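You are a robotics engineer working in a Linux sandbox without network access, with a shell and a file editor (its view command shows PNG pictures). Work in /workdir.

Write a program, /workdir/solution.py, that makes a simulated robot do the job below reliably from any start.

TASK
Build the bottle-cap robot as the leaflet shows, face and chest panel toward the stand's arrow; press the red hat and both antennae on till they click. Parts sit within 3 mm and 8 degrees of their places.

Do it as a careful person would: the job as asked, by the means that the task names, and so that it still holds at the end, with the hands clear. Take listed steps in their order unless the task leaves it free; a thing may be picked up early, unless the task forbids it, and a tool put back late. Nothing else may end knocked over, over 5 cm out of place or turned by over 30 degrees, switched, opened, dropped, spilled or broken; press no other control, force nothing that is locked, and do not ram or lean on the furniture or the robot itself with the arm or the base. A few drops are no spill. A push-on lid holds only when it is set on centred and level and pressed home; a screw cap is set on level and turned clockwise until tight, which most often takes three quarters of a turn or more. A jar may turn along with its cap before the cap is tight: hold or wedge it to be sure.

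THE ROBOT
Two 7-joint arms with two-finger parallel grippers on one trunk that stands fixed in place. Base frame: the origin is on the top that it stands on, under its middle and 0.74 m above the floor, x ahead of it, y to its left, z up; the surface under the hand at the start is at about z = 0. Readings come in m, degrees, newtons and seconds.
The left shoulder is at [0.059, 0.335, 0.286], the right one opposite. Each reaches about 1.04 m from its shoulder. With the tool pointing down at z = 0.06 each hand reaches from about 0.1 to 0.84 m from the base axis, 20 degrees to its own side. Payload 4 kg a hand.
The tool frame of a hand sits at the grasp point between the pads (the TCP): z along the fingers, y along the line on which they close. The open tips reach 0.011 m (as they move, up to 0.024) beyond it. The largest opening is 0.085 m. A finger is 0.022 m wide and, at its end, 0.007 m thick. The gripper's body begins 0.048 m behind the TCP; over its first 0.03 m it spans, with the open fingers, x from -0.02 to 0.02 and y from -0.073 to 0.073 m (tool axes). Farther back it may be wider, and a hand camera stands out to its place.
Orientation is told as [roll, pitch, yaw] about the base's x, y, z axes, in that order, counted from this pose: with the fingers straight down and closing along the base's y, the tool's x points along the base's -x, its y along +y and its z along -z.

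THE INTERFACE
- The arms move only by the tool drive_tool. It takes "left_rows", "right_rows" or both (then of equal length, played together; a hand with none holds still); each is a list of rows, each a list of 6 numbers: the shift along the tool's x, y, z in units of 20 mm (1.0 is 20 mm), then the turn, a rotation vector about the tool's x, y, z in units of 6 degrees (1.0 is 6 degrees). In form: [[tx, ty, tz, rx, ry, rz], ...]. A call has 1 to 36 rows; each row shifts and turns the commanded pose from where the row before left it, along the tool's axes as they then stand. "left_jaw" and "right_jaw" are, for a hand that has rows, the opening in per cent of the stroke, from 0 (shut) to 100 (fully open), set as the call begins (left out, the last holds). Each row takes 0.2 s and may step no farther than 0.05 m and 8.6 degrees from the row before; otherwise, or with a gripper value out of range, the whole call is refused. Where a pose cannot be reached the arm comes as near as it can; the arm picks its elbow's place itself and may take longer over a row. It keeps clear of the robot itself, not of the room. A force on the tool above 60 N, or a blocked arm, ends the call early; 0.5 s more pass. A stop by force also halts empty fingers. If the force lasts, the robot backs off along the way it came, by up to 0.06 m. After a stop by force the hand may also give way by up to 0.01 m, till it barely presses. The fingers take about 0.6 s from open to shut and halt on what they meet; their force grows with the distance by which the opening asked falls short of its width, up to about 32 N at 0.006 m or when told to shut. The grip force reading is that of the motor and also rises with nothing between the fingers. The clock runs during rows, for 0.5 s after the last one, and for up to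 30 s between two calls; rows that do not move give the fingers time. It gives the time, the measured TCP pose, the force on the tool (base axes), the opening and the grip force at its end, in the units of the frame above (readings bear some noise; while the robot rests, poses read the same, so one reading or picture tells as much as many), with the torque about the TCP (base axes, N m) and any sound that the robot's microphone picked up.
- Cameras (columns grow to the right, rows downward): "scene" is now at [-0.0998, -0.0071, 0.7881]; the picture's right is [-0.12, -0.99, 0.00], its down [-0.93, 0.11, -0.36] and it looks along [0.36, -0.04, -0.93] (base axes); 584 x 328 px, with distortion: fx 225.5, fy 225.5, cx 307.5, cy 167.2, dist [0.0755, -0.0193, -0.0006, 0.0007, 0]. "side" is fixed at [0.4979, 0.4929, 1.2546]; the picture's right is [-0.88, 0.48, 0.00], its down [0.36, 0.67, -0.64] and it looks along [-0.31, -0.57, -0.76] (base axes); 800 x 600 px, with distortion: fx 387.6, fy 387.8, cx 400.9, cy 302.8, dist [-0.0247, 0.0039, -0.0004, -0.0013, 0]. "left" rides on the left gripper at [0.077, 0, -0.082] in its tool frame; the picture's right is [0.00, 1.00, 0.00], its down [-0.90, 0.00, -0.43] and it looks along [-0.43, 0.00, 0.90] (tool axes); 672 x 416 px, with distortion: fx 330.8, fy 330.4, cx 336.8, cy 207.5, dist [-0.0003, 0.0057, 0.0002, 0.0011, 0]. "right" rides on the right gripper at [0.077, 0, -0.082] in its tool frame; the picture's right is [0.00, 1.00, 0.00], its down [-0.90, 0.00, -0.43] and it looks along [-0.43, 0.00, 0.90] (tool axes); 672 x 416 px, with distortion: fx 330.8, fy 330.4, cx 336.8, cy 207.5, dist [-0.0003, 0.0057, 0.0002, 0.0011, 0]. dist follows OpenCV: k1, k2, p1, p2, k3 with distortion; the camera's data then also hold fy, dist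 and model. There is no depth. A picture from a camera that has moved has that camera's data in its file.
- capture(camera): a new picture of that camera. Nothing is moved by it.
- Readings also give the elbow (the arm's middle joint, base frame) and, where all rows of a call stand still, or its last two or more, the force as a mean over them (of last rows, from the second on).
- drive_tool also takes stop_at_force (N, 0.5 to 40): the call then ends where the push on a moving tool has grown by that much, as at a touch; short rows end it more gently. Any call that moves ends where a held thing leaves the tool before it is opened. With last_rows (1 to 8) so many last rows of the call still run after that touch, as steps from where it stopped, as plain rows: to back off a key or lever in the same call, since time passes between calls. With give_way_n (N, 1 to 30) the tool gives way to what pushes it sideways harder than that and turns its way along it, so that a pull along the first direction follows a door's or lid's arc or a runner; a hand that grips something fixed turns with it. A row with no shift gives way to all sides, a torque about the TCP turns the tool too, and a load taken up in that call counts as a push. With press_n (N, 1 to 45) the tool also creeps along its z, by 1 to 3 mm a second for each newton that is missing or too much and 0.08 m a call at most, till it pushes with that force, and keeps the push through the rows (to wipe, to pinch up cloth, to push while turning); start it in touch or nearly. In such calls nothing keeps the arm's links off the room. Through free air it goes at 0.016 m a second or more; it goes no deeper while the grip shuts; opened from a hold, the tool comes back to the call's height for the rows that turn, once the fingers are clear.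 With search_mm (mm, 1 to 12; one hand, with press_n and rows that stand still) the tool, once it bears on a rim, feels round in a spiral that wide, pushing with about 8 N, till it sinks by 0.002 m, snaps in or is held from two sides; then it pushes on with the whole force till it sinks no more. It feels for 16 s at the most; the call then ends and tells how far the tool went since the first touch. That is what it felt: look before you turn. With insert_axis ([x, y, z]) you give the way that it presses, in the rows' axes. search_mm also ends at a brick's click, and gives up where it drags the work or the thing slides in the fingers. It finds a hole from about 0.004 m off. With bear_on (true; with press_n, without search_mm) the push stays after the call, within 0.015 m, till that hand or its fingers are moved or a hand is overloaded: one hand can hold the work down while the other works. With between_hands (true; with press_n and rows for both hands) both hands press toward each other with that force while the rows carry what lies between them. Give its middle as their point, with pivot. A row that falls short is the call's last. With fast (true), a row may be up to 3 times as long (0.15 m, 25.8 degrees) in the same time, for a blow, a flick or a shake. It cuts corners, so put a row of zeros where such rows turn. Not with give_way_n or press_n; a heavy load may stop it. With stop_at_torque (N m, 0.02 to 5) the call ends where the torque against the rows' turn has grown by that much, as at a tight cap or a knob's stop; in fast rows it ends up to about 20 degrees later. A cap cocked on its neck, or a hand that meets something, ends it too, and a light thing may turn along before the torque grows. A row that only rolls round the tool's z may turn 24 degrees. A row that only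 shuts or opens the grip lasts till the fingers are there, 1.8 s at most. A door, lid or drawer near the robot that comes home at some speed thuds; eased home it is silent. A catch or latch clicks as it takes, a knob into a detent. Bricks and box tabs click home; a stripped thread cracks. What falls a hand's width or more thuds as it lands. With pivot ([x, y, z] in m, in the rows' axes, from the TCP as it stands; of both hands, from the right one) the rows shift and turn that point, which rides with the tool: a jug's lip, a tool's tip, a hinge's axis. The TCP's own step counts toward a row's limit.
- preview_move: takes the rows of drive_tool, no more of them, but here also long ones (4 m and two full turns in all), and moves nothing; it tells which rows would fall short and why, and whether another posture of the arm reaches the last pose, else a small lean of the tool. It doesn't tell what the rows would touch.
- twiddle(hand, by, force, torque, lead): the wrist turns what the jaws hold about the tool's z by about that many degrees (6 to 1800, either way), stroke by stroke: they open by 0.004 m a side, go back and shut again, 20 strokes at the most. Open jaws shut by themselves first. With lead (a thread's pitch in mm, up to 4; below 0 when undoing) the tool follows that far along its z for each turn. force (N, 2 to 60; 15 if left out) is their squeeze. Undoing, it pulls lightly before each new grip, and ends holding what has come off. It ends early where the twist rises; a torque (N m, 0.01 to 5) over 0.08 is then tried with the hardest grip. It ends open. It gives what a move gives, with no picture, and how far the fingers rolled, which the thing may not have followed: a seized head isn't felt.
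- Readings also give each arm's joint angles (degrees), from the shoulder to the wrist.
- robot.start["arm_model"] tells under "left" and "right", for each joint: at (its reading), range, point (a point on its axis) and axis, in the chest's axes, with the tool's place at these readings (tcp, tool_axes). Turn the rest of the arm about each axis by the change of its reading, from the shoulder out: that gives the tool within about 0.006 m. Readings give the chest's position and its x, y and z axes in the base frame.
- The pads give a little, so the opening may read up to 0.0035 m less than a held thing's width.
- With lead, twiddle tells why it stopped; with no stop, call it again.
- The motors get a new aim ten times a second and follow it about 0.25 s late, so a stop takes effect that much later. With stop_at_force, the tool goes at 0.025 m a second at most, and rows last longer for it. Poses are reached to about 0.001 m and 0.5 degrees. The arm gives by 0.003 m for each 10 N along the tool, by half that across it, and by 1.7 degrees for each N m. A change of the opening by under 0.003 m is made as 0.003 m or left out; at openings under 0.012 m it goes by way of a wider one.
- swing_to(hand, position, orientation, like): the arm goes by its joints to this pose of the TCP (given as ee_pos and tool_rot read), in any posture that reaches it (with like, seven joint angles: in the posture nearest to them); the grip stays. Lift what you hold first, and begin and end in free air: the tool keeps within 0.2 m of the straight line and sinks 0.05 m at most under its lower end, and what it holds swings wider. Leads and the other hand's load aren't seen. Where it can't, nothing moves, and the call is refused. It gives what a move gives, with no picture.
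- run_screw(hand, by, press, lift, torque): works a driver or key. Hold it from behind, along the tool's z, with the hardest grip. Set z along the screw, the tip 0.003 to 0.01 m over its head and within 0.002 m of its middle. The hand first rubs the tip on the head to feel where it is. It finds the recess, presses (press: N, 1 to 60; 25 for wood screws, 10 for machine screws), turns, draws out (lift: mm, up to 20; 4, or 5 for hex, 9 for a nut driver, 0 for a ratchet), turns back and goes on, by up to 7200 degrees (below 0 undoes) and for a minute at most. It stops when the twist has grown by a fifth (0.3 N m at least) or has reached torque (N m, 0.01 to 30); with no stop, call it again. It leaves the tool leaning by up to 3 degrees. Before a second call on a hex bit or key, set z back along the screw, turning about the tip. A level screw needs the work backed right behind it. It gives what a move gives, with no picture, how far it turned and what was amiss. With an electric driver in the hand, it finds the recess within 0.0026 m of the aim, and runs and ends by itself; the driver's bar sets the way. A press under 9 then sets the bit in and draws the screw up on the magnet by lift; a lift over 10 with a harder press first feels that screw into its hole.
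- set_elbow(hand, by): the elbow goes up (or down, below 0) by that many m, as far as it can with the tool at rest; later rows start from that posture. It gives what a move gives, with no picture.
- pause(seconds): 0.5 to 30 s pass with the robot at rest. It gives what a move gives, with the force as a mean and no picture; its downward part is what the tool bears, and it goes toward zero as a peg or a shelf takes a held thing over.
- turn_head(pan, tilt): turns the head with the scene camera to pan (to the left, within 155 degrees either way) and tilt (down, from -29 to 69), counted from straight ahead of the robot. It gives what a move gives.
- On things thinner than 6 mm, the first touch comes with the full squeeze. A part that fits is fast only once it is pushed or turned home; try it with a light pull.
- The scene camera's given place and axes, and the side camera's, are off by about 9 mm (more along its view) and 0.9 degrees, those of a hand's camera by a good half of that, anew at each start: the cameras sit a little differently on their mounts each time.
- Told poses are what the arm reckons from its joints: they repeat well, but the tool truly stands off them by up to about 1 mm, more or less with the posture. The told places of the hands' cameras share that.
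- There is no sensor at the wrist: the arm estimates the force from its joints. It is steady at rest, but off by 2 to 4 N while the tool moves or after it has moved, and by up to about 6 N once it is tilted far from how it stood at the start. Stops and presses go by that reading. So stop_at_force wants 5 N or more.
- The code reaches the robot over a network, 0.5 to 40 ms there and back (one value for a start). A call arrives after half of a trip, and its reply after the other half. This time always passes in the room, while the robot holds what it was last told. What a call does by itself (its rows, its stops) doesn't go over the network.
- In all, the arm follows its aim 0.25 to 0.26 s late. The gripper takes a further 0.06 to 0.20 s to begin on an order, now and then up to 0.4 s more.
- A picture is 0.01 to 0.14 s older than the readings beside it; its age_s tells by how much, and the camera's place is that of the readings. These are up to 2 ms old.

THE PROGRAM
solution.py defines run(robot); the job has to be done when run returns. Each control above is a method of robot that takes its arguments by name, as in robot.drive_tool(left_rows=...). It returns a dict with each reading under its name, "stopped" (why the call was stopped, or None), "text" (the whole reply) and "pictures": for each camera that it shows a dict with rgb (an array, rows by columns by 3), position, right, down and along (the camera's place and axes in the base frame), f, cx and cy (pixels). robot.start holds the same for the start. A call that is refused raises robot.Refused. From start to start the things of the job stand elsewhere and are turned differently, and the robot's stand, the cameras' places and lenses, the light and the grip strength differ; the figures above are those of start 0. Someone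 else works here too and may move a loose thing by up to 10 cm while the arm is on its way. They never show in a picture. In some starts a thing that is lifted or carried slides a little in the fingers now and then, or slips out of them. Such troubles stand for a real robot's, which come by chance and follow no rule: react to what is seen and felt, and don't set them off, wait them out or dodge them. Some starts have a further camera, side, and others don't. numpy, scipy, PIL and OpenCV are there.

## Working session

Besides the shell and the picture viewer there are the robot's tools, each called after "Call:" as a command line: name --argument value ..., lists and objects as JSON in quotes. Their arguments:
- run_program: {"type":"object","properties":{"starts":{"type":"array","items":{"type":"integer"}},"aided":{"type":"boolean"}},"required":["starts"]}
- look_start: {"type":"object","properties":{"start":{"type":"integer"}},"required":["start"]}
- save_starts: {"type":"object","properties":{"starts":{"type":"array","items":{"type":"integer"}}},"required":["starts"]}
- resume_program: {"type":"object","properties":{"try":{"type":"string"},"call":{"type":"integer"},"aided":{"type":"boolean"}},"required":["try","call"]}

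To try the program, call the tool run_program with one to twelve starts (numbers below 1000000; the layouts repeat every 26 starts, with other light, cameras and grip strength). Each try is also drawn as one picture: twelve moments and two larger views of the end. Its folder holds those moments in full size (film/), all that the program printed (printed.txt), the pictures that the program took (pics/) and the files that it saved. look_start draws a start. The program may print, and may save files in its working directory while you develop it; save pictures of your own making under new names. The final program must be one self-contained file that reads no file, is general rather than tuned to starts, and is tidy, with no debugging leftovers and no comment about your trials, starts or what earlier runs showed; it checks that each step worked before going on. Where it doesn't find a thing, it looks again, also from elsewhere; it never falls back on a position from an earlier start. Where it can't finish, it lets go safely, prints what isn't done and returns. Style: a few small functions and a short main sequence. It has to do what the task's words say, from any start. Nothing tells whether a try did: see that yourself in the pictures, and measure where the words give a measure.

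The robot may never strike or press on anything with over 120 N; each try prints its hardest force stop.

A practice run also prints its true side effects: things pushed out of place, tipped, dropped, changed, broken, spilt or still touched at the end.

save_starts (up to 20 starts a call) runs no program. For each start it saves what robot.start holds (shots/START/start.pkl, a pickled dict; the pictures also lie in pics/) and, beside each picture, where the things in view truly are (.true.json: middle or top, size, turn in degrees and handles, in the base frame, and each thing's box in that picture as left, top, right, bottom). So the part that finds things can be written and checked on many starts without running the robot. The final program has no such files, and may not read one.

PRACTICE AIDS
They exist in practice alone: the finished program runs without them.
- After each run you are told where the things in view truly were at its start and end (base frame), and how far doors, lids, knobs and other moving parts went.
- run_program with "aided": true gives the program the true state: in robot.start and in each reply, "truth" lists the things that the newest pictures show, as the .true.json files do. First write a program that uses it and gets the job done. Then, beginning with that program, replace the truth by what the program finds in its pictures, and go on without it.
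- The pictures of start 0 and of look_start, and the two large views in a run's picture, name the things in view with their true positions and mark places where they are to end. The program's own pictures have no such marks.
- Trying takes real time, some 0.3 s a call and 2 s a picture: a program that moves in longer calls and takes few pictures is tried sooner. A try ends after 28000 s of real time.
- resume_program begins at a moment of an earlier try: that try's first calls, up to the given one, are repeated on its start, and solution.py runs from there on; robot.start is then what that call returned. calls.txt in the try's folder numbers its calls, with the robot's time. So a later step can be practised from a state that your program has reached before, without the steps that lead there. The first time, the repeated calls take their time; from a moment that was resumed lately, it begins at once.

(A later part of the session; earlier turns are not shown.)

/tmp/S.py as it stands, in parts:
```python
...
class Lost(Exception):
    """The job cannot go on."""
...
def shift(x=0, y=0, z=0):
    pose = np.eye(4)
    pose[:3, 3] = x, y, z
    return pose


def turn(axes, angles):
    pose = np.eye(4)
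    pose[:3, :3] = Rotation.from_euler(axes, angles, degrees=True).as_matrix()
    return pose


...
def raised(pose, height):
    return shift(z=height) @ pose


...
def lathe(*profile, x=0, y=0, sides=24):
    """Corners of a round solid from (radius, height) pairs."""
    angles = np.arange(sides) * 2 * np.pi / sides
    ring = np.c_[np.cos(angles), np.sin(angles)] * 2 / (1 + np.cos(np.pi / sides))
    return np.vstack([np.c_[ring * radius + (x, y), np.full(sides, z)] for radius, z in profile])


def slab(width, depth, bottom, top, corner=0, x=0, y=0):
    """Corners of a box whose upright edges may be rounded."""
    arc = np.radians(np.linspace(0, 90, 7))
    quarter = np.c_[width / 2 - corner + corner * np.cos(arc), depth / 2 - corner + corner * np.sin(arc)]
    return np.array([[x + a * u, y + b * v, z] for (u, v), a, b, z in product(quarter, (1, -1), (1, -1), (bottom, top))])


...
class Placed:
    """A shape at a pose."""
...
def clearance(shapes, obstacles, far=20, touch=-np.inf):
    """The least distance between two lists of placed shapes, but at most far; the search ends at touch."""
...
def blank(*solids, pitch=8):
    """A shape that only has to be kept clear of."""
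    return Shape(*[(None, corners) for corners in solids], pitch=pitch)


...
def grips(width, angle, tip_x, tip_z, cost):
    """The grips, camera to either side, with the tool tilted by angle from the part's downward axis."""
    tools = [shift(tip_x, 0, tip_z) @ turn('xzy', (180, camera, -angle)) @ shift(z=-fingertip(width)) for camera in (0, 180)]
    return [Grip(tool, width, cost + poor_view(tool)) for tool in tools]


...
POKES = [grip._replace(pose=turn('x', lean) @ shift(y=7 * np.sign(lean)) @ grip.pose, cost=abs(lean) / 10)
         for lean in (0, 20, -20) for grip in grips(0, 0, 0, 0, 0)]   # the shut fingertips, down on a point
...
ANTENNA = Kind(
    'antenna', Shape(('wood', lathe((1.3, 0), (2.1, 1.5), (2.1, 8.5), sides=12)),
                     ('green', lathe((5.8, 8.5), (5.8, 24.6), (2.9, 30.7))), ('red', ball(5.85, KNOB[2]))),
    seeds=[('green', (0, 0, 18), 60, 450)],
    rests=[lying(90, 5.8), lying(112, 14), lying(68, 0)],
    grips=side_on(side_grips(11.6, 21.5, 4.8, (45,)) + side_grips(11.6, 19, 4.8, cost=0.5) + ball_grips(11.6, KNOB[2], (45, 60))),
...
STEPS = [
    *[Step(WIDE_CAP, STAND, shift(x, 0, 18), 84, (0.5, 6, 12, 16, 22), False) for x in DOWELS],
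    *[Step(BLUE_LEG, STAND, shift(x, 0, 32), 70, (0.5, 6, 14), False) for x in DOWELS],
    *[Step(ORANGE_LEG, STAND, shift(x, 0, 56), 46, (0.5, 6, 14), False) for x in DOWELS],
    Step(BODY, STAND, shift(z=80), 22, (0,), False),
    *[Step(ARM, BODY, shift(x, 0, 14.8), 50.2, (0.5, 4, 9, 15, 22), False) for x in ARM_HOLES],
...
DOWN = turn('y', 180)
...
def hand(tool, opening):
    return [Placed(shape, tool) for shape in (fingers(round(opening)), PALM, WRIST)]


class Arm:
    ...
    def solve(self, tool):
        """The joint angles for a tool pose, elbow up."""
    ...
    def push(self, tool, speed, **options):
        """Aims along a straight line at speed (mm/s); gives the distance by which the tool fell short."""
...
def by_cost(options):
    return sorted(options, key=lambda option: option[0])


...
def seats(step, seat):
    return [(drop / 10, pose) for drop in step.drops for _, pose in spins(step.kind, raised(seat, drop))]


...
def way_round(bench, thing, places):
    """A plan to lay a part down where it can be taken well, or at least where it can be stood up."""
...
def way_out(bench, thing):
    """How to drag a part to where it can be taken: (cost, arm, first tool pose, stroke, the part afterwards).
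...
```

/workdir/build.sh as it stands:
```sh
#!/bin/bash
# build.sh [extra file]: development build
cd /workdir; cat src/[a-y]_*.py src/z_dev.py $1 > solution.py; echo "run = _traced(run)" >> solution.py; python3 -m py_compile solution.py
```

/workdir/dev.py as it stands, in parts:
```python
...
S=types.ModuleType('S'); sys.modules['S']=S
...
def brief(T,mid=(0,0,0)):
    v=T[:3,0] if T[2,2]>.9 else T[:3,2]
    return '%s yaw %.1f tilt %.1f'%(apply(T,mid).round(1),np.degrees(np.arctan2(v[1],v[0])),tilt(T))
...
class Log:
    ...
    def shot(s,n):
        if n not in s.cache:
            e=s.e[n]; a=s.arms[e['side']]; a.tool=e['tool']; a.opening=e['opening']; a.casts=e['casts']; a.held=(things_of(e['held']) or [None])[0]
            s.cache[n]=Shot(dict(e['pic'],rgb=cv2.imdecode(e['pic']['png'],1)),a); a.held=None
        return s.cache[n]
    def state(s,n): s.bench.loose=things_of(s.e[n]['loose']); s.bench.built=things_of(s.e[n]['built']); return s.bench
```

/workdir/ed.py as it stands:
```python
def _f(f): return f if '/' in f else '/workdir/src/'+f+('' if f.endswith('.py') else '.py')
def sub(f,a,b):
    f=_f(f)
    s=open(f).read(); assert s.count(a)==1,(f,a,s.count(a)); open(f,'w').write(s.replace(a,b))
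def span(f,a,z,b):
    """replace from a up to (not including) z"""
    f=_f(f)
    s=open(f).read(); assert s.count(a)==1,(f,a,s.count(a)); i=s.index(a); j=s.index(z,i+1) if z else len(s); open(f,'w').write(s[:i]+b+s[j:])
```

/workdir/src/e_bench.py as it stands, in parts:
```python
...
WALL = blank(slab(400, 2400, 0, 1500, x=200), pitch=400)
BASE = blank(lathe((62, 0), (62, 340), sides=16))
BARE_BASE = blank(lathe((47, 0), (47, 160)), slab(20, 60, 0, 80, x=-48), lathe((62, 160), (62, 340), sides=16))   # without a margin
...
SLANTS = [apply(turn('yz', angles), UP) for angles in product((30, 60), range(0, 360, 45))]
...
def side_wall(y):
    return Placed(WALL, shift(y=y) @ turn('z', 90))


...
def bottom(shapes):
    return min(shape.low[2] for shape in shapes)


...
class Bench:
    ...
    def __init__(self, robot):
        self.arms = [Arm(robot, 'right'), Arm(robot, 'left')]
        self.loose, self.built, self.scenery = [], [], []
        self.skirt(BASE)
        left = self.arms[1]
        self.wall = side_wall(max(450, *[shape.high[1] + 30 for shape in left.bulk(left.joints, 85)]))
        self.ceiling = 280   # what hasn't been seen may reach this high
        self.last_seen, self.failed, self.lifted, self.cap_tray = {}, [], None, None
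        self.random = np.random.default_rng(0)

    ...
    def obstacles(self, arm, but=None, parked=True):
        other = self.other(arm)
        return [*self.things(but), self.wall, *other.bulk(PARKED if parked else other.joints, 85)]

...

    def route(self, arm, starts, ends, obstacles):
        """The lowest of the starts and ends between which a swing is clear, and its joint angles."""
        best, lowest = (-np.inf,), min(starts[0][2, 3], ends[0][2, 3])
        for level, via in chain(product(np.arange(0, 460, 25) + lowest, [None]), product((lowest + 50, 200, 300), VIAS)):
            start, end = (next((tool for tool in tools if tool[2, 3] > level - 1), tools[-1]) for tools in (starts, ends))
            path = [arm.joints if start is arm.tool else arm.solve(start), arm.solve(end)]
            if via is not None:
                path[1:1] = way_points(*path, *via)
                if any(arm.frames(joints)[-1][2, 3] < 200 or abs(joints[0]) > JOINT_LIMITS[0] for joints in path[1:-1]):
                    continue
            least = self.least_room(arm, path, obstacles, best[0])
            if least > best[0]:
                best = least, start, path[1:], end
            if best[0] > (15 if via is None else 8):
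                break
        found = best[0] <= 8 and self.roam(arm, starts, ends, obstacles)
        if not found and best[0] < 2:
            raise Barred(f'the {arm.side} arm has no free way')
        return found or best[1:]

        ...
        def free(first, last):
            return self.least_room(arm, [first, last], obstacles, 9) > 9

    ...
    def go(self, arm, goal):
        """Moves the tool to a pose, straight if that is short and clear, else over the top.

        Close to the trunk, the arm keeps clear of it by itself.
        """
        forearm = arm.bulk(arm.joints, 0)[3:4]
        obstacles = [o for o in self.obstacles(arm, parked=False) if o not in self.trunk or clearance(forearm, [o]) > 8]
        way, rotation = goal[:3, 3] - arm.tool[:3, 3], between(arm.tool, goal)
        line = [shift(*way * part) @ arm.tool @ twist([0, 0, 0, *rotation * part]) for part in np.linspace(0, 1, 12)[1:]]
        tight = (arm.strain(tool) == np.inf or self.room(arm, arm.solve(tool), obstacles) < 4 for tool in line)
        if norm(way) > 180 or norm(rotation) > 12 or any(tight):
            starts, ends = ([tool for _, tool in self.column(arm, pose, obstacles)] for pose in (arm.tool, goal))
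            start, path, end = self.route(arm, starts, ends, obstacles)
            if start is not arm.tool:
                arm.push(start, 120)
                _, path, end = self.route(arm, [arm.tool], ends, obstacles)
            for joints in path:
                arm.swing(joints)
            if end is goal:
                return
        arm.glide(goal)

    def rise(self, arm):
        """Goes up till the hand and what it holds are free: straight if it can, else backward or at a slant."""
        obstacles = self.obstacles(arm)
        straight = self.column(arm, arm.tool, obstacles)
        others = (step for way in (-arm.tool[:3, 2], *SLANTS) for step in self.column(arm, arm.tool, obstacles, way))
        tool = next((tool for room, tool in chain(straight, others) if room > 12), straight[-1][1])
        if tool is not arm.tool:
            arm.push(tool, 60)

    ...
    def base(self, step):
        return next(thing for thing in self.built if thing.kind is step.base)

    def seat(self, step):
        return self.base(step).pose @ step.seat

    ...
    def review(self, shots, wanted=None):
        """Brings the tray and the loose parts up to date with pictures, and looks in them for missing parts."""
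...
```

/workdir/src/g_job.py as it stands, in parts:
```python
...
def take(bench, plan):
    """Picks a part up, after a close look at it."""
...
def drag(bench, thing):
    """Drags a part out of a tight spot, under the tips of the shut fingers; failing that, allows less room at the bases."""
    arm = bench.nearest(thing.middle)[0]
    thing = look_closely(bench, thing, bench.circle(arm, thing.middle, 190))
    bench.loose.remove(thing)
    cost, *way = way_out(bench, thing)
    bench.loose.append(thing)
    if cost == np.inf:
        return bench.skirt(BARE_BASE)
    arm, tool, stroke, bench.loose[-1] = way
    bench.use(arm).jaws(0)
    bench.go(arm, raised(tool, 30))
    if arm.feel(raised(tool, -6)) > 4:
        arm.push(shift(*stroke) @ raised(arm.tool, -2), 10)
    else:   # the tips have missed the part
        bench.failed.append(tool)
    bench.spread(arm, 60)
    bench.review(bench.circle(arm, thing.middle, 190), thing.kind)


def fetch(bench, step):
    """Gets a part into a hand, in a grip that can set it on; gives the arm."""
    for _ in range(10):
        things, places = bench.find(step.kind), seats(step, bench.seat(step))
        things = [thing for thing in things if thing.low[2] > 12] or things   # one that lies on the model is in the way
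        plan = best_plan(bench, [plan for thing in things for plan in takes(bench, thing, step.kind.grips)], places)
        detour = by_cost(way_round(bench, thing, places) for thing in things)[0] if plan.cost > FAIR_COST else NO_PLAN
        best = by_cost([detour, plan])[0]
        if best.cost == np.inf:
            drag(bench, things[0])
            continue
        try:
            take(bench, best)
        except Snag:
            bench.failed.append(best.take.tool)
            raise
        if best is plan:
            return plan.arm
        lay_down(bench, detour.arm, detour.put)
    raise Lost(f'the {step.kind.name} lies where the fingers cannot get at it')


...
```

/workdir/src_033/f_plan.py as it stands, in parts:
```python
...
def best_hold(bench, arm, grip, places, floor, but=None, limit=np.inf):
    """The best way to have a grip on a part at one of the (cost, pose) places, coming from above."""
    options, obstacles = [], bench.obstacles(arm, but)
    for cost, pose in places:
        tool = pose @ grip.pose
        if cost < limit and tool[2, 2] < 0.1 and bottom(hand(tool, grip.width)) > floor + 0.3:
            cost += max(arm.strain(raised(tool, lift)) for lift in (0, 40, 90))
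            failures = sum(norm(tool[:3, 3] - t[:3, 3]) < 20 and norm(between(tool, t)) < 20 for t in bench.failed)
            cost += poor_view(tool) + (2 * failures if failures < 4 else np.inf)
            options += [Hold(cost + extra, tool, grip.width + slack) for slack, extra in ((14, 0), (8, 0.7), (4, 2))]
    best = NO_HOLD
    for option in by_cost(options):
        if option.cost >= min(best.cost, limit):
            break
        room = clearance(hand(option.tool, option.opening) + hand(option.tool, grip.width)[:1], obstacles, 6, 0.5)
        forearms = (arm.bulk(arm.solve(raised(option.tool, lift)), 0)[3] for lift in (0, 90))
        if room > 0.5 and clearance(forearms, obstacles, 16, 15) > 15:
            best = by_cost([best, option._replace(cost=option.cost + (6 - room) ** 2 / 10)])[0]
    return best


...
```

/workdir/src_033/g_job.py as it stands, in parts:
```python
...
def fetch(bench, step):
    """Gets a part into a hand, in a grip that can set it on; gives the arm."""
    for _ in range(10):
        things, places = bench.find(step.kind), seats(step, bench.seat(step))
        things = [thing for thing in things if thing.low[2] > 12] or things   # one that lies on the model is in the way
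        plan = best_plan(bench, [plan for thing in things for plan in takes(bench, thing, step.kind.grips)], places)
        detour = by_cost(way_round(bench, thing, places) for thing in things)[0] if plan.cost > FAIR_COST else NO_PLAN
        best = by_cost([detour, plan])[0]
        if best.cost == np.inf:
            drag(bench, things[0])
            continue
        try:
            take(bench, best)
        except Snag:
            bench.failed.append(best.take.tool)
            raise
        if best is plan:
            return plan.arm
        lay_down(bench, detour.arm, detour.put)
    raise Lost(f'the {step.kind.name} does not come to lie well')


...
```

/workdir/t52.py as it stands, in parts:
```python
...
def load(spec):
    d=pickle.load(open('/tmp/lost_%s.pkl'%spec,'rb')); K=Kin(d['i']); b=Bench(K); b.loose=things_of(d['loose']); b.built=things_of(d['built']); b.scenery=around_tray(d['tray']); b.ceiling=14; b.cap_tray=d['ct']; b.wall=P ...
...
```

```bash
cd /workdir && cut -c1-200 runs/035_start109/log.txt | head -90
```

```text
[3 1130s #0] ==== STEP 14 antenna
[18 1172s #3] review [0, 1, 2] antenna missing [] tray [ 283.6 -267.1    0.9] yaw -90.2
       antenna [ 104.4 -381.     4.8] yaw 78.3 tilt 89.7 sup 0.90/153
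[18 1172s #3] DRAG antenna [ 104.4 -381.     4.8] yaw 78.3 tilt 89.7 inf ()
[18 1172s #3] TAKE antenna right cost 12.3 [ 104.4 -381.     4.8] yaw 78.3 tilt 89.7 tilt 45/45 w 11.6 open 19.6
[24 1201s #4] SNAG the right arm will not go there: it found no way there; nothing moved
[25 1208s #4] TAKE antenna right cost 13.3 [ 104.4 -381.     4.8] yaw 78.3 tilt 89.7 tilt 45/45 w 11.6 open 19.6
[30 1223s #5] SNAG the right arm will not go there: it found no way there; nothing moved
[31 1230s #5] TAKE antenna right cost 14.3 [ 104.4 -381.     4.8] yaw 78.3 tilt 89.7 tilt 45/45 w 11.6 open 19.6
[36 1246s #6] SNAG the right arm will not go there: it found no way there; nothing moved
[37 1250s #6] TAKE antenna right cost 15.3 [ 104.4 -381.     4.8] yaw 78.3 tilt 89.7 tilt 45/45 w 11.6 open 19.6
[41 1262s #7] SNAG the right arm will not go there: it found no way there; nothing moved
[53 1295s #10] review [7, 8, 9] antenna missing [] tray [ 283.7 -267.     1.1] yaw -90.2
       antenna [ 104.7 -380.9    5. ] yaw 78.3 tilt 89.5 sup 0.89/201
[53 1295s #10] DRAG antenna [ 104.7 -380.9    5. ] yaw 78.3 tilt 89.5 inf ()
[62 1334s #13] review [10, 11, 12] antenna missing [] tray [ 283.8 -267.     1.2] yaw -90.2
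       antenna [ 104.4 -380.8    4.8] yaw 78.2 tilt 89.5 sup 0.91/201
[62 1334s #13] DRAG antenna [ 104.4 -380.8    4.8] yaw 78.2 tilt 89.5 inf ()
[71 1372s #16] review [13, 14, 15] antenna missing [] tray [ 283.6 -266.9    1.3] yaw -90.1
       antenna [ 104.4 -380.8    4.9] yaw 78.6 tilt 89.5 sup 0.90/201
[71 1372s #16] DRAG antenna [ 104.4 -380.8    4.9] yaw 78.6 tilt 89.5 inf ()
[80 1410s #19] review [16, 17, 18] antenna missing [] tray [ 283.8 -267.1    1.3] yaw -90.2
       antenna [ 104.6 -380.9    5. ] yaw 78.3 tilt 89.4 sup 0.90/201
[80 1410s #19] DRAG antenna [ 104.6 -380.9    5. ] yaw 78.3 tilt 89.4 inf ()
[89 1448s #22] review [19, 20, 21] antenna missing [] tray [ 283.6 -266.9    1.2] yaw -90.2
       antenna [ 104.6 -381.     5.2] yaw 78.6 tilt 89.7 sup 0.91/201
[89 1448s #22] DRAG antenna [ 104.6 -381.     5.2] yaw 78.6 tilt 89.7 inf ()
[98 1486s #25] review [22, 23, 24] antenna missing [] tray [ 283.8 -266.9    1. ] yaw -90.2
       antenna [ 104.4 -380.8    4.7] yaw 78.3 tilt 89.7 sup 0.90/200
[98 1486s #25] DRAG antenna [ 104.4 -380.8    4.7] yaw 78.3 tilt 89.7 inf ()
[107 1524s #28] review [25, 26, 27] antenna missing [] tray [ 283.7 -267.2    1.2] yaw -90.2
       antenna [ 104.5 -380.9    4.9] yaw 78.3 tilt 89.3 sup 0.91/202
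[107 1524s #28] DRAG antenna [ 104.5 -380.9    4.9] yaw 78.3 tilt 89.3 inf ()
[116 1562s #31] review [28, 29, 30] antenna missing [] tray [ 283.6 -267.1    1.2] yaw -90.1
       antenna [ 104.6 -381.1    4.9] yaw 78.5 tilt 89.9 sup 0.90/202
[116 1562s #31] DRAG antenna [ 104.6 -381.1    4.9] yaw 78.5 tilt 89.9 inf ()
[125 1601s #34] review [31, 32, 33] antenna missing [] tray [ 283.8 -267.2    1.3] yaw -90.2
       antenna [ 104.5 -381.     4.9] yaw 78.1 tilt 89.7 sup 0.90/201
[125 1601s #34] DRAG antenna [ 104.5 -381.     4.9] yaw 78.1 tilt 89.7 inf ()
[134 1639s #37] review [34, 35, 36] antenna missing [] tray [ 283.7 -266.8    1.1] yaw -90.2
       antenna [ 104.6 -380.9    5. ] yaw 78.5 tilt 89.7 sup 0.91/201
[134 1639s #37] DRAG antenna [ 104.6 -380.9    5. ] yaw 78.5 tilt 89.7 inf ()
[136 1656s #37] END cpu 142 pictures 37
```

```bash
cd /workdir && cp src_033/e_bench.py src_033/g_job.py src/ && python3 - <<'EOF'
from ed import sub, span
sub('e_bench','BASE = blank(lathe((62, 0), (62, 340), sides=16))',
'''BASE = blank(lathe((62, 0), (62, 340), sides=16))   # an arm's base, with the margin that swings need
BARE_BASE = blank(lathe((47, 0), (47, 160)), slab(20, 60, 0, 80, x=-48), lathe((62, 160), (62, 340), sides=16))''')
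sub('e_bench','''        left = self.arms[1]
''','''        self.bare = {base: Placed(BARE_BASE, base.pose) for base in self.trunk if base.shape is BASE}
        left = self.arms[1]
''')
sub('e_bench','''    def route(self, arm, starts, ends, obstacles):''','''    def gangway(self, arm, tool, obstacles):
        """The column that leads from a tool pose into the open: straight up if it can, else backward or at a slant."""
        straight = self.column(arm, tool, obstacles)
        others = (self.column(arm, tool, obstacles, way) for way in (-tool[:3, 2], *SLANTS))
        return next((column for column in chain([straight], others) if any(room > 12 for room, _ in column)), straight)

    def route(self, arm, starts, ends, obstacles):''')
sub('e_bench','''[tool for _, tool in self.column(arm, pose, obstacles)] for pose in''','''[tool for _, tool in self.gangway(arm, pose, obstacles)] for pose in''')
span('e_bench','''        """Goes up till the hand and what it holds are free''','''        if tool is not arm.tool:
            arm.push(tool, 60)''','''        """Goes up till the hand and what it holds are free."""
        column = self.gangway(arm, arm.tool, self.obstacles(arm))
        tool = next((tool for room, tool in column if room > 12), column[-1][1])
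''')
sub('f_plan','''    options, obstacles = [], bench.obstacles(arm, but)
''','''    options, obstacles = [], [bench.bare.get(thing, thing) for thing in bench.obstacles(arm, but)]
''')
sub('f_plan','''        room = clearance(hand(option.tool, option.opening) + hand(option.tool, grip.width)[:1], obstacles, 6, 0.5)
''','''        shapes = hand(option.tool, option.opening) + hand(option.tool, grip.width)[:1]
        room = clearance(shapes, obstacles, 6, 0.5)
''')
sub('f_plan','''            best = by_cost([best, option._replace(cost=option.cost + (6 - room) ** 2 / 10)])[0]
''','''            room = max(-3, clearance(shapes, bench.trunk, room))   # the margin round a base is entered only at need
            best = by_cost([best, option._replace(cost=option.cost + (6 - room) ** 2 / 10)])[0]
''')
sub('g_job','''    if cost == np.inf:
        raise Lost(f'the {thing.kind.name} lies where the fingers cannot get at it')
    arm, tool''','''    if cost == np.inf:   # the closer look may still have shown a grip
        return
    arm, tool''')
sub('g_job','''    raise Lost(f'the {step.kind.name} does not come to lie well')''','''    raise Lost(f'the {step.kind.name} lies where the fingers cannot get at it')''')
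EOF
diff -r src_033 src; cat > t68.py <<'EOF'
from dev import *
L=Log('033_start109'); b=L.state(147); b.ceiling=14; b.cap_tray=np.array([240,270.])
b.wall=side_wall(583)
b.review([L.shot(n) for n in (145,146,147)],ANTENNA)
t=[t for t in b.loose if t.kind is ANTENNA][0]; print(brief(t.pose,t.shape.middle))
step=STEPS[13]; places=seats(step,b.seat(step))
p=way_round(b,t,places); print(p.cost,p.arm.side,p.take.opening)
arm=p.arm; arm.opening=p.take.opening; arm.held=None
above=raised(p.take.tool,t.high[2]+12-bottom(hand(p.take.tool,p.grip.width)))
ring=[Placed(blank(lathe((46,0),(46,160),sides=32),pitch=3),shift(60,-330))]
for T in (p.take.tool,above):
  for room,tool in b.gangway(arm,T,b.obstacles(arm)): print('%.1f'%room,tool[:3,3].round(),'real %.1f'%clearance(hand(tool,arm.opening),ring,60))
EOF
python3 t68.py
```

```text
diff -r src_033/e_bench.py src/e_bench.py
4c4,5
< BASE = blank(lathe((62, 0), (62, 340), sides=16))
---
> BASE = blank(lathe((62, 0), (62, 340), sides=16))   # an arm's base, with the margin that swings need
> BARE_BASE = blank(lathe((47, 0), (47, 160)), slab(20, 60, 0, 80, x=-48), lathe((62, 160), (62, 340), sides=16))
71a73
>         self.bare = {base: Placed(BARE_BASE, base.pose) for base in self.trunk if base.shape is BASE}
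122a125,130
>     def gangway(self, arm, tool, obstacles):
>         """The column that leads from a tool pose into the open: straight up if it can, else backward or at a slant."""
>         straight = self.column(arm, tool, obstacles)
>         others = (self.column(arm, tool, obstacles, way) for way in (-tool[:3, 2], *SLANTS))
>         return next((column for column in chain([straight], others) if any(room > 12 for room, _ in column)), straight)
> 
174c182
<             starts, ends = ([tool for _, tool in self.column(arm, pose, obstacles)] for pose in (arm.tool, goal))
---
>             starts, ends = ([tool for _, tool in self.gangway(arm, pose, obstacles)] for pose in (arm.tool, goal))
186,190c194,196
<         """Goes up till the hand and what it holds are free: straight if it can, else backward or at a slant."""
<         obstacles = self.obstacles(arm)
<         straight = self.column(arm, arm.tool, obstacles)
<         others = (step for way in (-arm.tool[:3, 2], *SLANTS) for step in self.column(arm, arm.tool, obstacles, way))
<         tool = next((tool for room, tool in chain(straight, others) if room > 12), straight[-1][1])
---
>         """Goes up till the hand and what it holds are free."""
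>         column = self.gangway(arm, arm.tool, self.obstacles(arm))
>         tool = next((tool for room, tool in column if room > 12), column[-1][1])
diff -r src_033/f_plan.py src/f_plan.py
25c25
<     options, obstacles = [], bench.obstacles(arm, but)
---
>     options, obstacles = [], [bench.bare.get(thing, thing) for thing in bench.obstacles(arm, but)]
37c37,38
<         room = clearance(hand(option.tool, option.opening) + hand(option.tool, grip.width)[:1], obstacles, 6, 0.5)
---
>         shapes = hand(option.tool, option.opening) + hand(option.tool, grip.width)[:1]
>         room = clearance(shapes, obstacles, 6, 0.5)
39a41
>             room = max(-3, clearance(shapes, bench.trunk, room))   # the margin round a base is entered only at need
diff -r src_033/g_job.py src/g_job.py
71,72c71,72
<     if cost == np.inf:
<         raise Lost(f'the {thing.kind.name} lies where the fingers cannot get at it')
---
>     if cost == np.inf:   # the closer look may still have shown a grip
>         return
103c103
<     raise Lost(f'the {step.kind.name} does not come to lie well')
---
>     raise Lost(f'the {step.kind.name} lies where the fingers cannot get at it')
[ 104.5 -381.     5.1] yaw 78.3 tilt 89.7
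15.65650086168239 right 25.6
-13.0 [ 101. -399.   26.] real 1.8
-5.5 [  99. -409.   36.] real 8.0
3.2 [  96. -420.   47.] real 13.2
13.1 [  94. -430.   58.] real 20.8
16.0 [  92. -441.   68.] real 25.9
16.0 [  90. -451.   79.] real 32.8
16.0 [  88. -462.   89.] real 39.5
16.0 [  86. -472.  100.] real 60.0
16.0 [  84. -482.  110.] real 60.0
16.0 [  81. -493.  121.] real 60.0
16.0 [  79. -503.  131.] real 60.0
16.0 [  77. -514.  142.] real 60.0
16.0 [  75. -524.  153.] real 60.0
16.0 [  73. -535.  163.] real 60.0
16.0 [  71. -545.  174.] real 60.0
16.0 [  68. -555.  184.] real 60.0
16.0 [  66. -566.  195.] real 60.0
16.0 [  64. -576.  205.] real 60.0
16.0 [  62. -587.  216.] real 60.0
16.0 [  60. -597.  226.] real 60.0
16.0 [  58. -608.  237.] real 60.0
16.0 [  55. -618.  248.] real 60.0
16.0 [  53. -629.  258.] real 60.0
16.0 [  51. -639.  269.] real 60.0
16.0 [  49. -649.  279.] real 60.0
-13.0 [ 101. -399.   48.] real 2.3
-5.5 [  99. -409.   58.] real 8.3
3.2 [  96. -420.   69.] real 13.4
11.6 [  94. -430.   79.] real 20.3
16.0 [  92. -441.   90.] real 25.8
16.0 [  90. -451.  101.] real 32.3
16.0 [  88. -462.  111.] real 39.0
16.0 [  86. -472.  122.] real 60.0
16.0 [  84. -482.  132.] real 60.0
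16.0 [  81. -493.  143.] real 60.0
16.0 [  79. -503.  153.] real 60.0
16.0 [  77. -514.  164.] real 60.0
16.0 [  75. -524.  174.] real 60.0
16.0 [  73. -535.  185.] real 60.0
16.0 [  71. -545.  195.] real 60.0
16.0 [  68. -555.  206.] real 60.0
16.0 [  66. -566.  217.] real 60.0
16.0 [  64. -576.  227.] real 60.0
16.0 [  62. -587.  238.] real 60.0
16.0 [  60. -597.  248.] real 60.0
16.0 [  58. -608.  259.] real 60.0
16.0 [  55. -618.  269.] real 60.0
16.0 [  53. -629.  280.] real 60.0
16.0 [  51. -639.  290.] real 60.0
```

```bash
cd /workdir && python3 - <<'EOF'
from ed import sub, span
span('f_plan','''            room = max(-3, clearance(shapes''','''    return best


def best_arm''','''            margin = max(-2, clearance(shapes, bench.trunk, 6))   # round a base, it is given up only at need
            best = by_cost([best, option._replace(cost=option.cost + ((6 - room) ** 2 + (6 - margin) ** 2) / 10)])[0]
''')
EOF
python3 t68.py | head -5; N=145 python3 mkres.py 033_start109 14
```

```text
[ 104.5 -381.     5.1] yaw 78.3 tilt 89.7
15.482114938733154 right 19.6
-11.0 [ 101. -399.   26.] real 3.4
-3.5 [  99. -409.   36.] real 9.9
3.8 [  96. -420.   47.] real 14.6
resume at call 677
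```

Call:
resume_program --try "033_start109" --call 677

```text
start 109: the program ran to its end; ended at 1784 s after 212 calls; force stops 0; side effects: none; picture: runs/036_start109/film.png
truly, at the start (base frame, m): robot stand middle [0.324, 0.041, 0.051], turned 161.0 degrees; wide bottle cap middle [0.287, 0.179, 0.011], turned -96.0 degrees; blue leg piece middle [0.189, 0.184, 0.016], turned -96.0 degrees; orange leg piece middle [0.211, 0.393, 0.016], turned -96.0 degrees; robot arm middle [0.229, -0.15, 0.035], turned -90.0 degrees; wide bottle cap middle [0.296, 0.258, 0.011], turned -96.0 degrees; blue leg piece middle [0.204, 0.323, 0.016], turned -96.0 degrees; orange leg piece middle [0.197, 0.254, 0.016], turned -96.0 degrees; robot arm middle [0.099, -0.231, 0.01], turned -158.0 degrees; robot body middle [0.332, -0.203, 0.067], turned -90.0 degrees; bottle cap middle [0.305, 0.348, 0.01], turned -96.0 degrees; robot head middle [0.332, -0.35, 0.024], turned -90.0 degrees; antenna middle [0.252, -0.38, 0.01], turned -133.0 degrees; antenna middle [0.189, -0.306, 0.01], turned 154.0 degrees; toothpaste cap middle [0.191, -0.364, 0.013], turned 63.0 degrees; robot leaflet middle [0.508, -0.283, 0.133], turned -89.0 degrees
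truly, at the end (base frame, m): robot stand middle [0.326, 0.039, 0.051], turned 161.0 degrees; wide bottle cap middle [0.306, 0.046, 0.025], turned -24.0 degrees; blue leg piece middle [0.306, 0.046, 0.044], turned -105.0 degrees; robot arm middle [0.277, 0.055, 0.126], turned -81.0 degrees; robot body middle [0.327, 0.038, 0.143], turned 162.0 degrees; robot head middle [0.327, 0.039, 0.177], turned 160.0 degrees; antenna middle [0.347, 0.031, 0.209], turned 45.0 degrees; toothpaste cap middle [0.327, 0.038, 0.206], turned 29.0 degrees
Not finished: the antenna lies where the fingers cannot get at it. Parts not set on: antenna.
```

```bash
cd /workdir && cut -c1-200 runs/036_start109/log.txt | head -90
```

```text
[3 1130s #0] ==== STEP 14 antenna
[18 1172s #3] review [0, 1, 2] antenna missing [] tray [ 283.6 -267.1    1.3] yaw -90.2
       antenna [ 104.4 -381.     5.1] yaw 78.6 tilt 89.5 sup 0.88/154
[18 1172s #3] DRAG antenna [ 104.4 -381.     5.1] yaw 78.6 tilt 89.5 inf ()
[18 1172s #3] TAKE antenna right cost 15.5 [ 104.4 -381.     5.1] yaw 78.6 tilt 89.5 tilt 46/45 w 11.6 open 19.6
[29 1211s #4] SNAG the right arm fell short
[30 1212s #4] TAKE antenna right cost 16.5 [ 104.4 -381.     5.1] yaw 78.6 tilt 89.5 tilt 46/45 w 11.6 open 19.6
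[39 1234s #5] SNAG the right arm fell short
[40 1236s #5] TAKE antenna right cost 17.5 [ 104.4 -381.     5.1] yaw 78.6 tilt 89.5 tilt 46/45 w 11.6 open 19.6
[49 1259s #6] SNAG the right arm fell short
[50 1260s #6] TAKE antenna right cost 18.5 [ 104.4 -381.     5.1] yaw 78.6 tilt 89.5 tilt 46/45 w 11.6 open 19.6
[59 1282s #7] SNAG the right arm fell short
[75 1321s #10] review [7, 8, 9] antenna missing [] tray [ 283.7 -266.8    1.1] yaw -90.1
       antenna [ 104.6 -381.     5.1] yaw 78.6 tilt 89.1 sup 0.88/154
[75 1321s #10] DRAG antenna [ 104.6 -381.     5.1] yaw 78.6 tilt 89.1 inf ()
[90 1372s #13] review [10, 11, 12] antenna missing [] tray [ 283.9 -267.1    1.2] yaw -90.3
       antenna [ 104.4 -381.     5. ] yaw 78.5 tilt 89.4 sup 0.88/154
[90 1372s #13] DRAG antenna [ 104.4 -381.     5. ] yaw 78.5 tilt 89.4 inf ()
[105 1423s #16] review [13, 14, 15] antenna missing [] tray [ 283.8 -267.1    1.3] yaw -90.2
       antenna [ 104.6 -381.2    5.2] yaw 78.4 tilt 89.6 sup 0.89/156
[105 1423s #16] DRAG antenna [ 104.6 -381.2    5.2] yaw 78.4 tilt 89.6 inf ()
[120 1471s #19] review [16, 17, 18] antenna missing [] tray [ 283.7 -267.1    1.3] yaw -90.2
       antenna [ 104.5 -380.9    5. ] yaw 78.3 tilt 89.5 sup 0.88/155
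[120 1471s #19] DRAG antenna [ 104.5 -380.9    5. ] yaw 78.3 tilt 89.5 inf ()
[135 1522s #22] review [19, 20, 21] antenna missing [] tray [ 283.7 -267.3    1.4] yaw -90.2
       antenna [ 104.6 -381.2    5.2] yaw 78.6 tilt 89.1 sup 0.88/155
[135 1522s #22] DRAG antenna [ 104.6 -381.2    5.2] yaw 78.6 tilt 89.1 inf ()
[150 1572s #25] review [22, 23, 24] antenna missing [] tray [ 283.9 -267.     1.3] yaw -90.2
       antenna [ 104.7 -380.9    4.9] yaw 78.3 tilt 89.4 sup 0.88/155
[150 1572s #25] DRAG antenna [ 104.7 -380.9    4.9] yaw 78.3 tilt 89.4 inf ()
[165 1622s #28] review [25, 26, 27] antenna missing [] tray [ 283.7 -266.9    1.2] yaw -90.2
       antenna [ 104.5 -381.     5.1] yaw 78.4 tilt 89.2 sup 0.89/153
[165 1622s #28] DRAG antenna [ 104.5 -381.     5.1] yaw 78.4 tilt 89.2 inf ()
[180 1672s #31] review [28, 29, 30] antenna missing [] tray [ 283.5 -267.     1.2] yaw -90.2
       antenna [ 104.5 -381.1    5.1] yaw 78.4 tilt 89.0 sup 0.89/156
[180 1672s #31] DRAG antenna [ 104.5 -381.1    5.1] yaw 78.4 tilt 89.0 inf ()
[195 1722s #34] review [31, 32, 33] antenna missing [] tray [ 283.7 -267.     1.2] yaw -90.2
       antenna [ 104.5 -380.8    5. ] yaw 78.1 tilt 89.2 sup 0.89/155
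[195 1722s #34] DRAG antenna [ 104.5 -380.8    5. ] yaw 78.1 tilt 89.2 inf ()
[210 1771s #37] review [34, 35, 36] antenna missing [] tray [ 283.7 -266.9    1.2] yaw -90.1
       antenna [ 104.6 -380.9    5. ] yaw 78.0 tilt 89.2 sup 0.90/156
[210 1771s #37] DRAG antenna [ 104.6 -380.9    5. ] yaw 78.0 tilt 89.2 inf ()
[212 1784s #37] END cpu 118 pictures 37
```

```bash
cd /workdir && python3 - <<'EOF'
from dev import *
import pickle
d=pickle.load(open('runs/036_start109/log.pkl','rb'))
ring=[Placed(blank(lathe((46,0),(46,160),sides=32),lathe((46,160),(46,330),sides=32),pitch=3),shift(60,-330))]
for i,(name,k,r) in enumerate(d['trace'][18:30],19):
    if 'right_ee_pos' not in r: print(i,name); continue
    T=shift(*1000*np.array(r['right_ee_pos']))@turn('xyz',r['right_tool_rot'])@DOWN
    print(i,name,len(k.get('right_rows',[])),T[:3,3].round(1),T[:3,2].round(2),np.round(r['right_joint angles']),r['right_force'],'real %.1f'%clearance(hand(T,20),ring,60),r['stopped'])
    if i in (27,29): print(r['text'][:700])
EOF
```

```text
19 drive_tool 3 [ 132.  -416.3   77. ] [-0.32  0.38 -0.87] [ -50.   29.    1.  140.   -0.   41. -119.] [0.3, 1.2, -1.0] real 27.7 None
20 drive_tool 14 [ 132.7 -416.4  392.5] [-0.32  0.38 -0.87] [ -46.   -6.    4.  104.    0.  112. -121.] [-0.5, -0.1, -1.0] real 46.6 None
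21 swing_to 0 [ 134.8 -406.5  368. ] [ 0.14  0.7  -0.7 ] [-63.   0.  22. 113. -13. 111. -17.] [1.1, 0.4, 1.7] real 33.4 None
22 drive_tool 12 [ 134.6 -405.3   83.8] [ 0.14  0.7  -0.7 ] [-71.  40.  18. 136. -25.  55.  12.] [0.7, -1.2, 1.6] real 22.0 None
23 pause 0 [ 134.6 -405.6   84.2] [ 0.15  0.7  -0.7 ] [-71.  40.  18. 136. -25.  55.  12.] [0.2, -0.9, 2.1] real 22.2 None
24 capture
25 drive_tool 12 [ 134.1 -405.9  370.5] [ 0.14  0.7  -0.7 ] [-61.  -0.  24. 112. -13. 111. -17.] [1.1, -0.4, -0.6] real 32.9 None
26 swing_to 0 [  90.1 -451.5  100.6] [ 0.14  0.7  -0.7 ] [-91.  37.   2. 128.  -8.  61.  -1.] [-0.3, -0.9, -1.1] real 32.4 None
27 drive_tool 4 [  98.1 -409.4   58.1] [ 0.14  0.7  -0.7 ] [-90.  44.   1. 136. -11.  46.   1.] [0.9, -0.2, 0.9] real 9.6 None
time: 1209.3
left_ee_pos: [0.4209, 0.3302, 0.8706]
left_tool_rot: [179.5, 79.8, -0.6]
left_force: [4.2, -0.5, -2.8]
left_moment: [0.13, -0.7, 0.11]
left_opening: 0.0
left_grasp_force: 33.2
left_joint angles: [0.3, -30.1, 0.4, 88.2, -0.6, 21.7, 0.6]
left_elbow: [-0.151, 0.3361, 0.65]
right_ee_pos: [0.0981, -0.4094, 0.0581]
right_tool_rot: [0.1, -45.4, 78.4]
right_force: [0.9, -0.2, 0.9]
right_moment: [-0.12, -0.29, 0.1]
right_opening: 0.0196
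right_grasp_force: 0.0
right_joint angles: [-90.3, 43.7, 1.3, 135.5, -10.9, 46.4, 1.0]
right_elbow: [0.053, -0.621, 0.59]
right hand out of reach, approached as far as the arm can: row 4 (row 4: the arm would meet the robot's body; short by 0.015 m and 0.
28 drive_tool 1 [  98.  -409.5   58.3] [ 0.14  0.7  -0.7 ] [-90.  44.   1. 136. -11.  46.   1.] [0.9, -0.2, 1.0] real 9.5 None
29 drive_tool 1 [  98.  -409.5   58.3] [ 0.14  0.7  -0.7 ] [-90.  44.   1. 136. -11.  46.   1.] [0.8, -0.1, 1.0] real 9.5 None
time: 1210.8
left_ee_pos: [0.421, 0.3302, 0.8706]
left_tool_rot: [179.5, 79.8, -0.6]
left_force: [4.3, -0.5, -2.8]
left_moment: [0.15, -0.68, 0.1]
left_opening: 0.0
left_grasp_force: 32.3
left_joint angles: [0.3, -30.1, 0.4, 88.2, -0.6, 21.7, 0.6]
left_elbow: [-0.151, 0.3361, 0.65]
right_ee_pos: [0.098, -0.4095, 0.0583]
right_tool_rot: [0.1, -45.4, 78.4]
right_force: [0.8, -0.1, 1.0]
right_moment: [-0.12, -0.3, 0.1]
right_opening: 0.0196
right_grasp_force: 0.0
right_joint angles: [-90.3, 43.7, 1.3, 135.5, -10.9, 46.4, 1.0]
right_elbow: [0.053, -0.621, 0.59]
right hand out of reach, approached as far as the arm can: row 1 (row 1: the arm would meet the robot's body; short by 0.015 m and 0.0 d
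30 drive_tool 4 [  92.2 -441.    90.2] [ 0.14  0.7  -0.7 ] [-90.  38.   3. 130.  -9.  57.  -0.] [1.6, 0.1, -0.9] real 27.8 None
```

```bash
cd /workdir && cp src_033/*.py src/ && python3 - <<'EOF'
from ed import sub, span
sub('g_job','''    if cost == np.inf:
        raise Lost(f'the {thing.kind.name} lies where the fingers cannot get at it')
    arm, tool''','''    if cost == np.inf:   # the closer look may still have shown a grip
        return
    arm, tool''')
sub('g_job','''    raise Lost(f'the {step.kind.name} does not come to lie well')''','''    raise Lost(f'the {step.kind.name} lies where the fingers cannot get at it')''')
EOF
cat > t69.py <<'EOF'
from dev import *
L=Log('033_start109'); b=L.state(147); b.ceiling=14; b.cap_tray=np.array([240,270.])
b.wall=side_wall(583)
b.review([L.shot(n) for n in (145,146,147)],ANTENNA)
t=[t for t in b.loose if t.kind is ANTENNA][0]; b.loose.remove(t)
base=list(POKES)
for name,extra in (('x45',[g._replace(pose=turn('x',l)@shift(y=7*np.sign(l))@g.pose,cost=4) for l in (45,-45) for g in grips(0,0,0,0,0)]),
                   ('y45',[g._replace(pose=turn('y',l)@shift(x=-11*np.sign(l))@g.pose,cost=4) for l in (45,-45) for g in grips(0,0,0,0,0)])):
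  for r in (62,57):
    S.POKES=base+extra
    B=blank(lathe((r,0),(r,160),sides=16),lathe((62,160),(62,340),sides=16)); b.trunk[:2]=[Placed(B,shift(*a.shoulder[:2])) for a in b.arms]
    t0=time.time(); o=way_out(b,t)
    print(name,r,'%.1f'%o[0],*([o[1].side,o[2][:3,3].round(),o[2][:3,2].round(2),o[1].solve(o[2]).round(),o[3].round(1)] if len(o)>1 else []),'%.0fs'%(time.time()-t0))
EOF
python3 t69.py
```

```text
x45 62 inf 5s
x45 57 23.5 right [ 114. -392.   33.] [-0.69  0.14 -0.71] [-22.  48.  -0. 136.  11.  40. -91.] [ -3.4 -16.6   0. ] 5s
y45 62 inf 5s
y45 57 30.2 right [ 112. -397.   36.] [-0.53  0.47 -0.71] [-45.  48.  -0. 134.   3.  43.  -0.] [ 8.  -4.2  0. ] 5s
```

```bash
cd /workdir && python3 - <<'EOF'
from ed import sub, span
sub('e_bench','BASE = blank(lathe((62, 0), (62, 340), sides=16))','BASE = blank(lathe((56, 0), (62, 160), (62, 340), sides=16))   # with the margin that the arm itself keeps')
sub('b_parts','for lean in (0, 20, -20) for grip','for lean in (0, 20, -20, 45, -45) for grip')
EOF
sed -i 's/^real=\[/S.POKES=POKES[:int(os.environ.get("NP",10))]\nreal=[/' t67.py; N=145 python3 mkres.py 033_start109 14
```

```text
resume at call 677
```

Call:
resume_program --try "033_start109" --call 677

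```text
start 109: the program ran to its end; ended at 1883 s after 294 calls; force stops 0; side effects: none; picture: runs/037_start109/film.png
truly, at the start (base frame, m): robot stand middle [0.324, 0.041, 0.051], turned 161.0 degrees; wide bottle cap middle [0.287, 0.179, 0.011], turned -96.0 degrees; blue leg piece middle [0.189, 0.184, 0.016], turned -96.0 degrees; orange leg piece middle [0.211, 0.393, 0.016], turned -96.0 degrees; robot arm middle [0.229, -0.15, 0.035], turned -90.0 degrees; wide bottle cap middle [0.296, 0.258, 0.011], turned -96.0 degrees; blue leg piece middle [0.204, 0.323, 0.016], turned -96.0 degrees; orange leg piece middle [0.197, 0.254, 0.016], turned -96.0 degrees; robot arm middle [0.099, -0.231, 0.01], turned -158.0 degrees; robot body middle [0.332, -0.203, 0.067], turned -90.0 degrees; bottle cap middle [0.305, 0.348, 0.01], turned -96.0 degrees; robot head middle [0.332, -0.35, 0.024], turned -90.0 degrees; antenna middle [0.252, -0.38, 0.01], turned -133.0 degrees; antenna middle [0.189, -0.306, 0.01], turned 154.0 degrees; toothpaste cap middle [0.191, -0.364, 0.013], turned 63.0 degrees; robot leaflet middle [0.508, -0.283, 0.133], turned -89.0 degrees
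truly, at the end (base frame, m): robot stand middle [0.326, 0.039, 0.051], turned 161.0 degrees; wide bottle cap middle [0.347, 0.032, 0.025], turned -12.0 degrees; orange leg piece middle [0.306, 0.046, 0.068], turned 0.0 degrees; robot arm middle [0.377, 0.022, 0.126], turned -75.0 degrees; wide bottle cap middle [0.306, 0.046, 0.025], turned -24.0 degrees; blue leg piece middle [0.306, 0.046, 0.044], turned -105.0 degrees; robot arm middle [0.278, 0.055, 0.126], turned -81.0 degrees; robot body middle [0.327, 0.039, 0.143], turned 162.0 degrees; robot head middle [0.328, 0.038, 0.177], turned 160.0 degrees; antenna middle [0.348, 0.031, 0.209], turned 46.0 degrees; antenna middle [0.307, 0.045, 0.209], turned 75.0 degrees; toothpaste cap middle [0.327, 0.039, 0.206], turned 29.0 degrees
```

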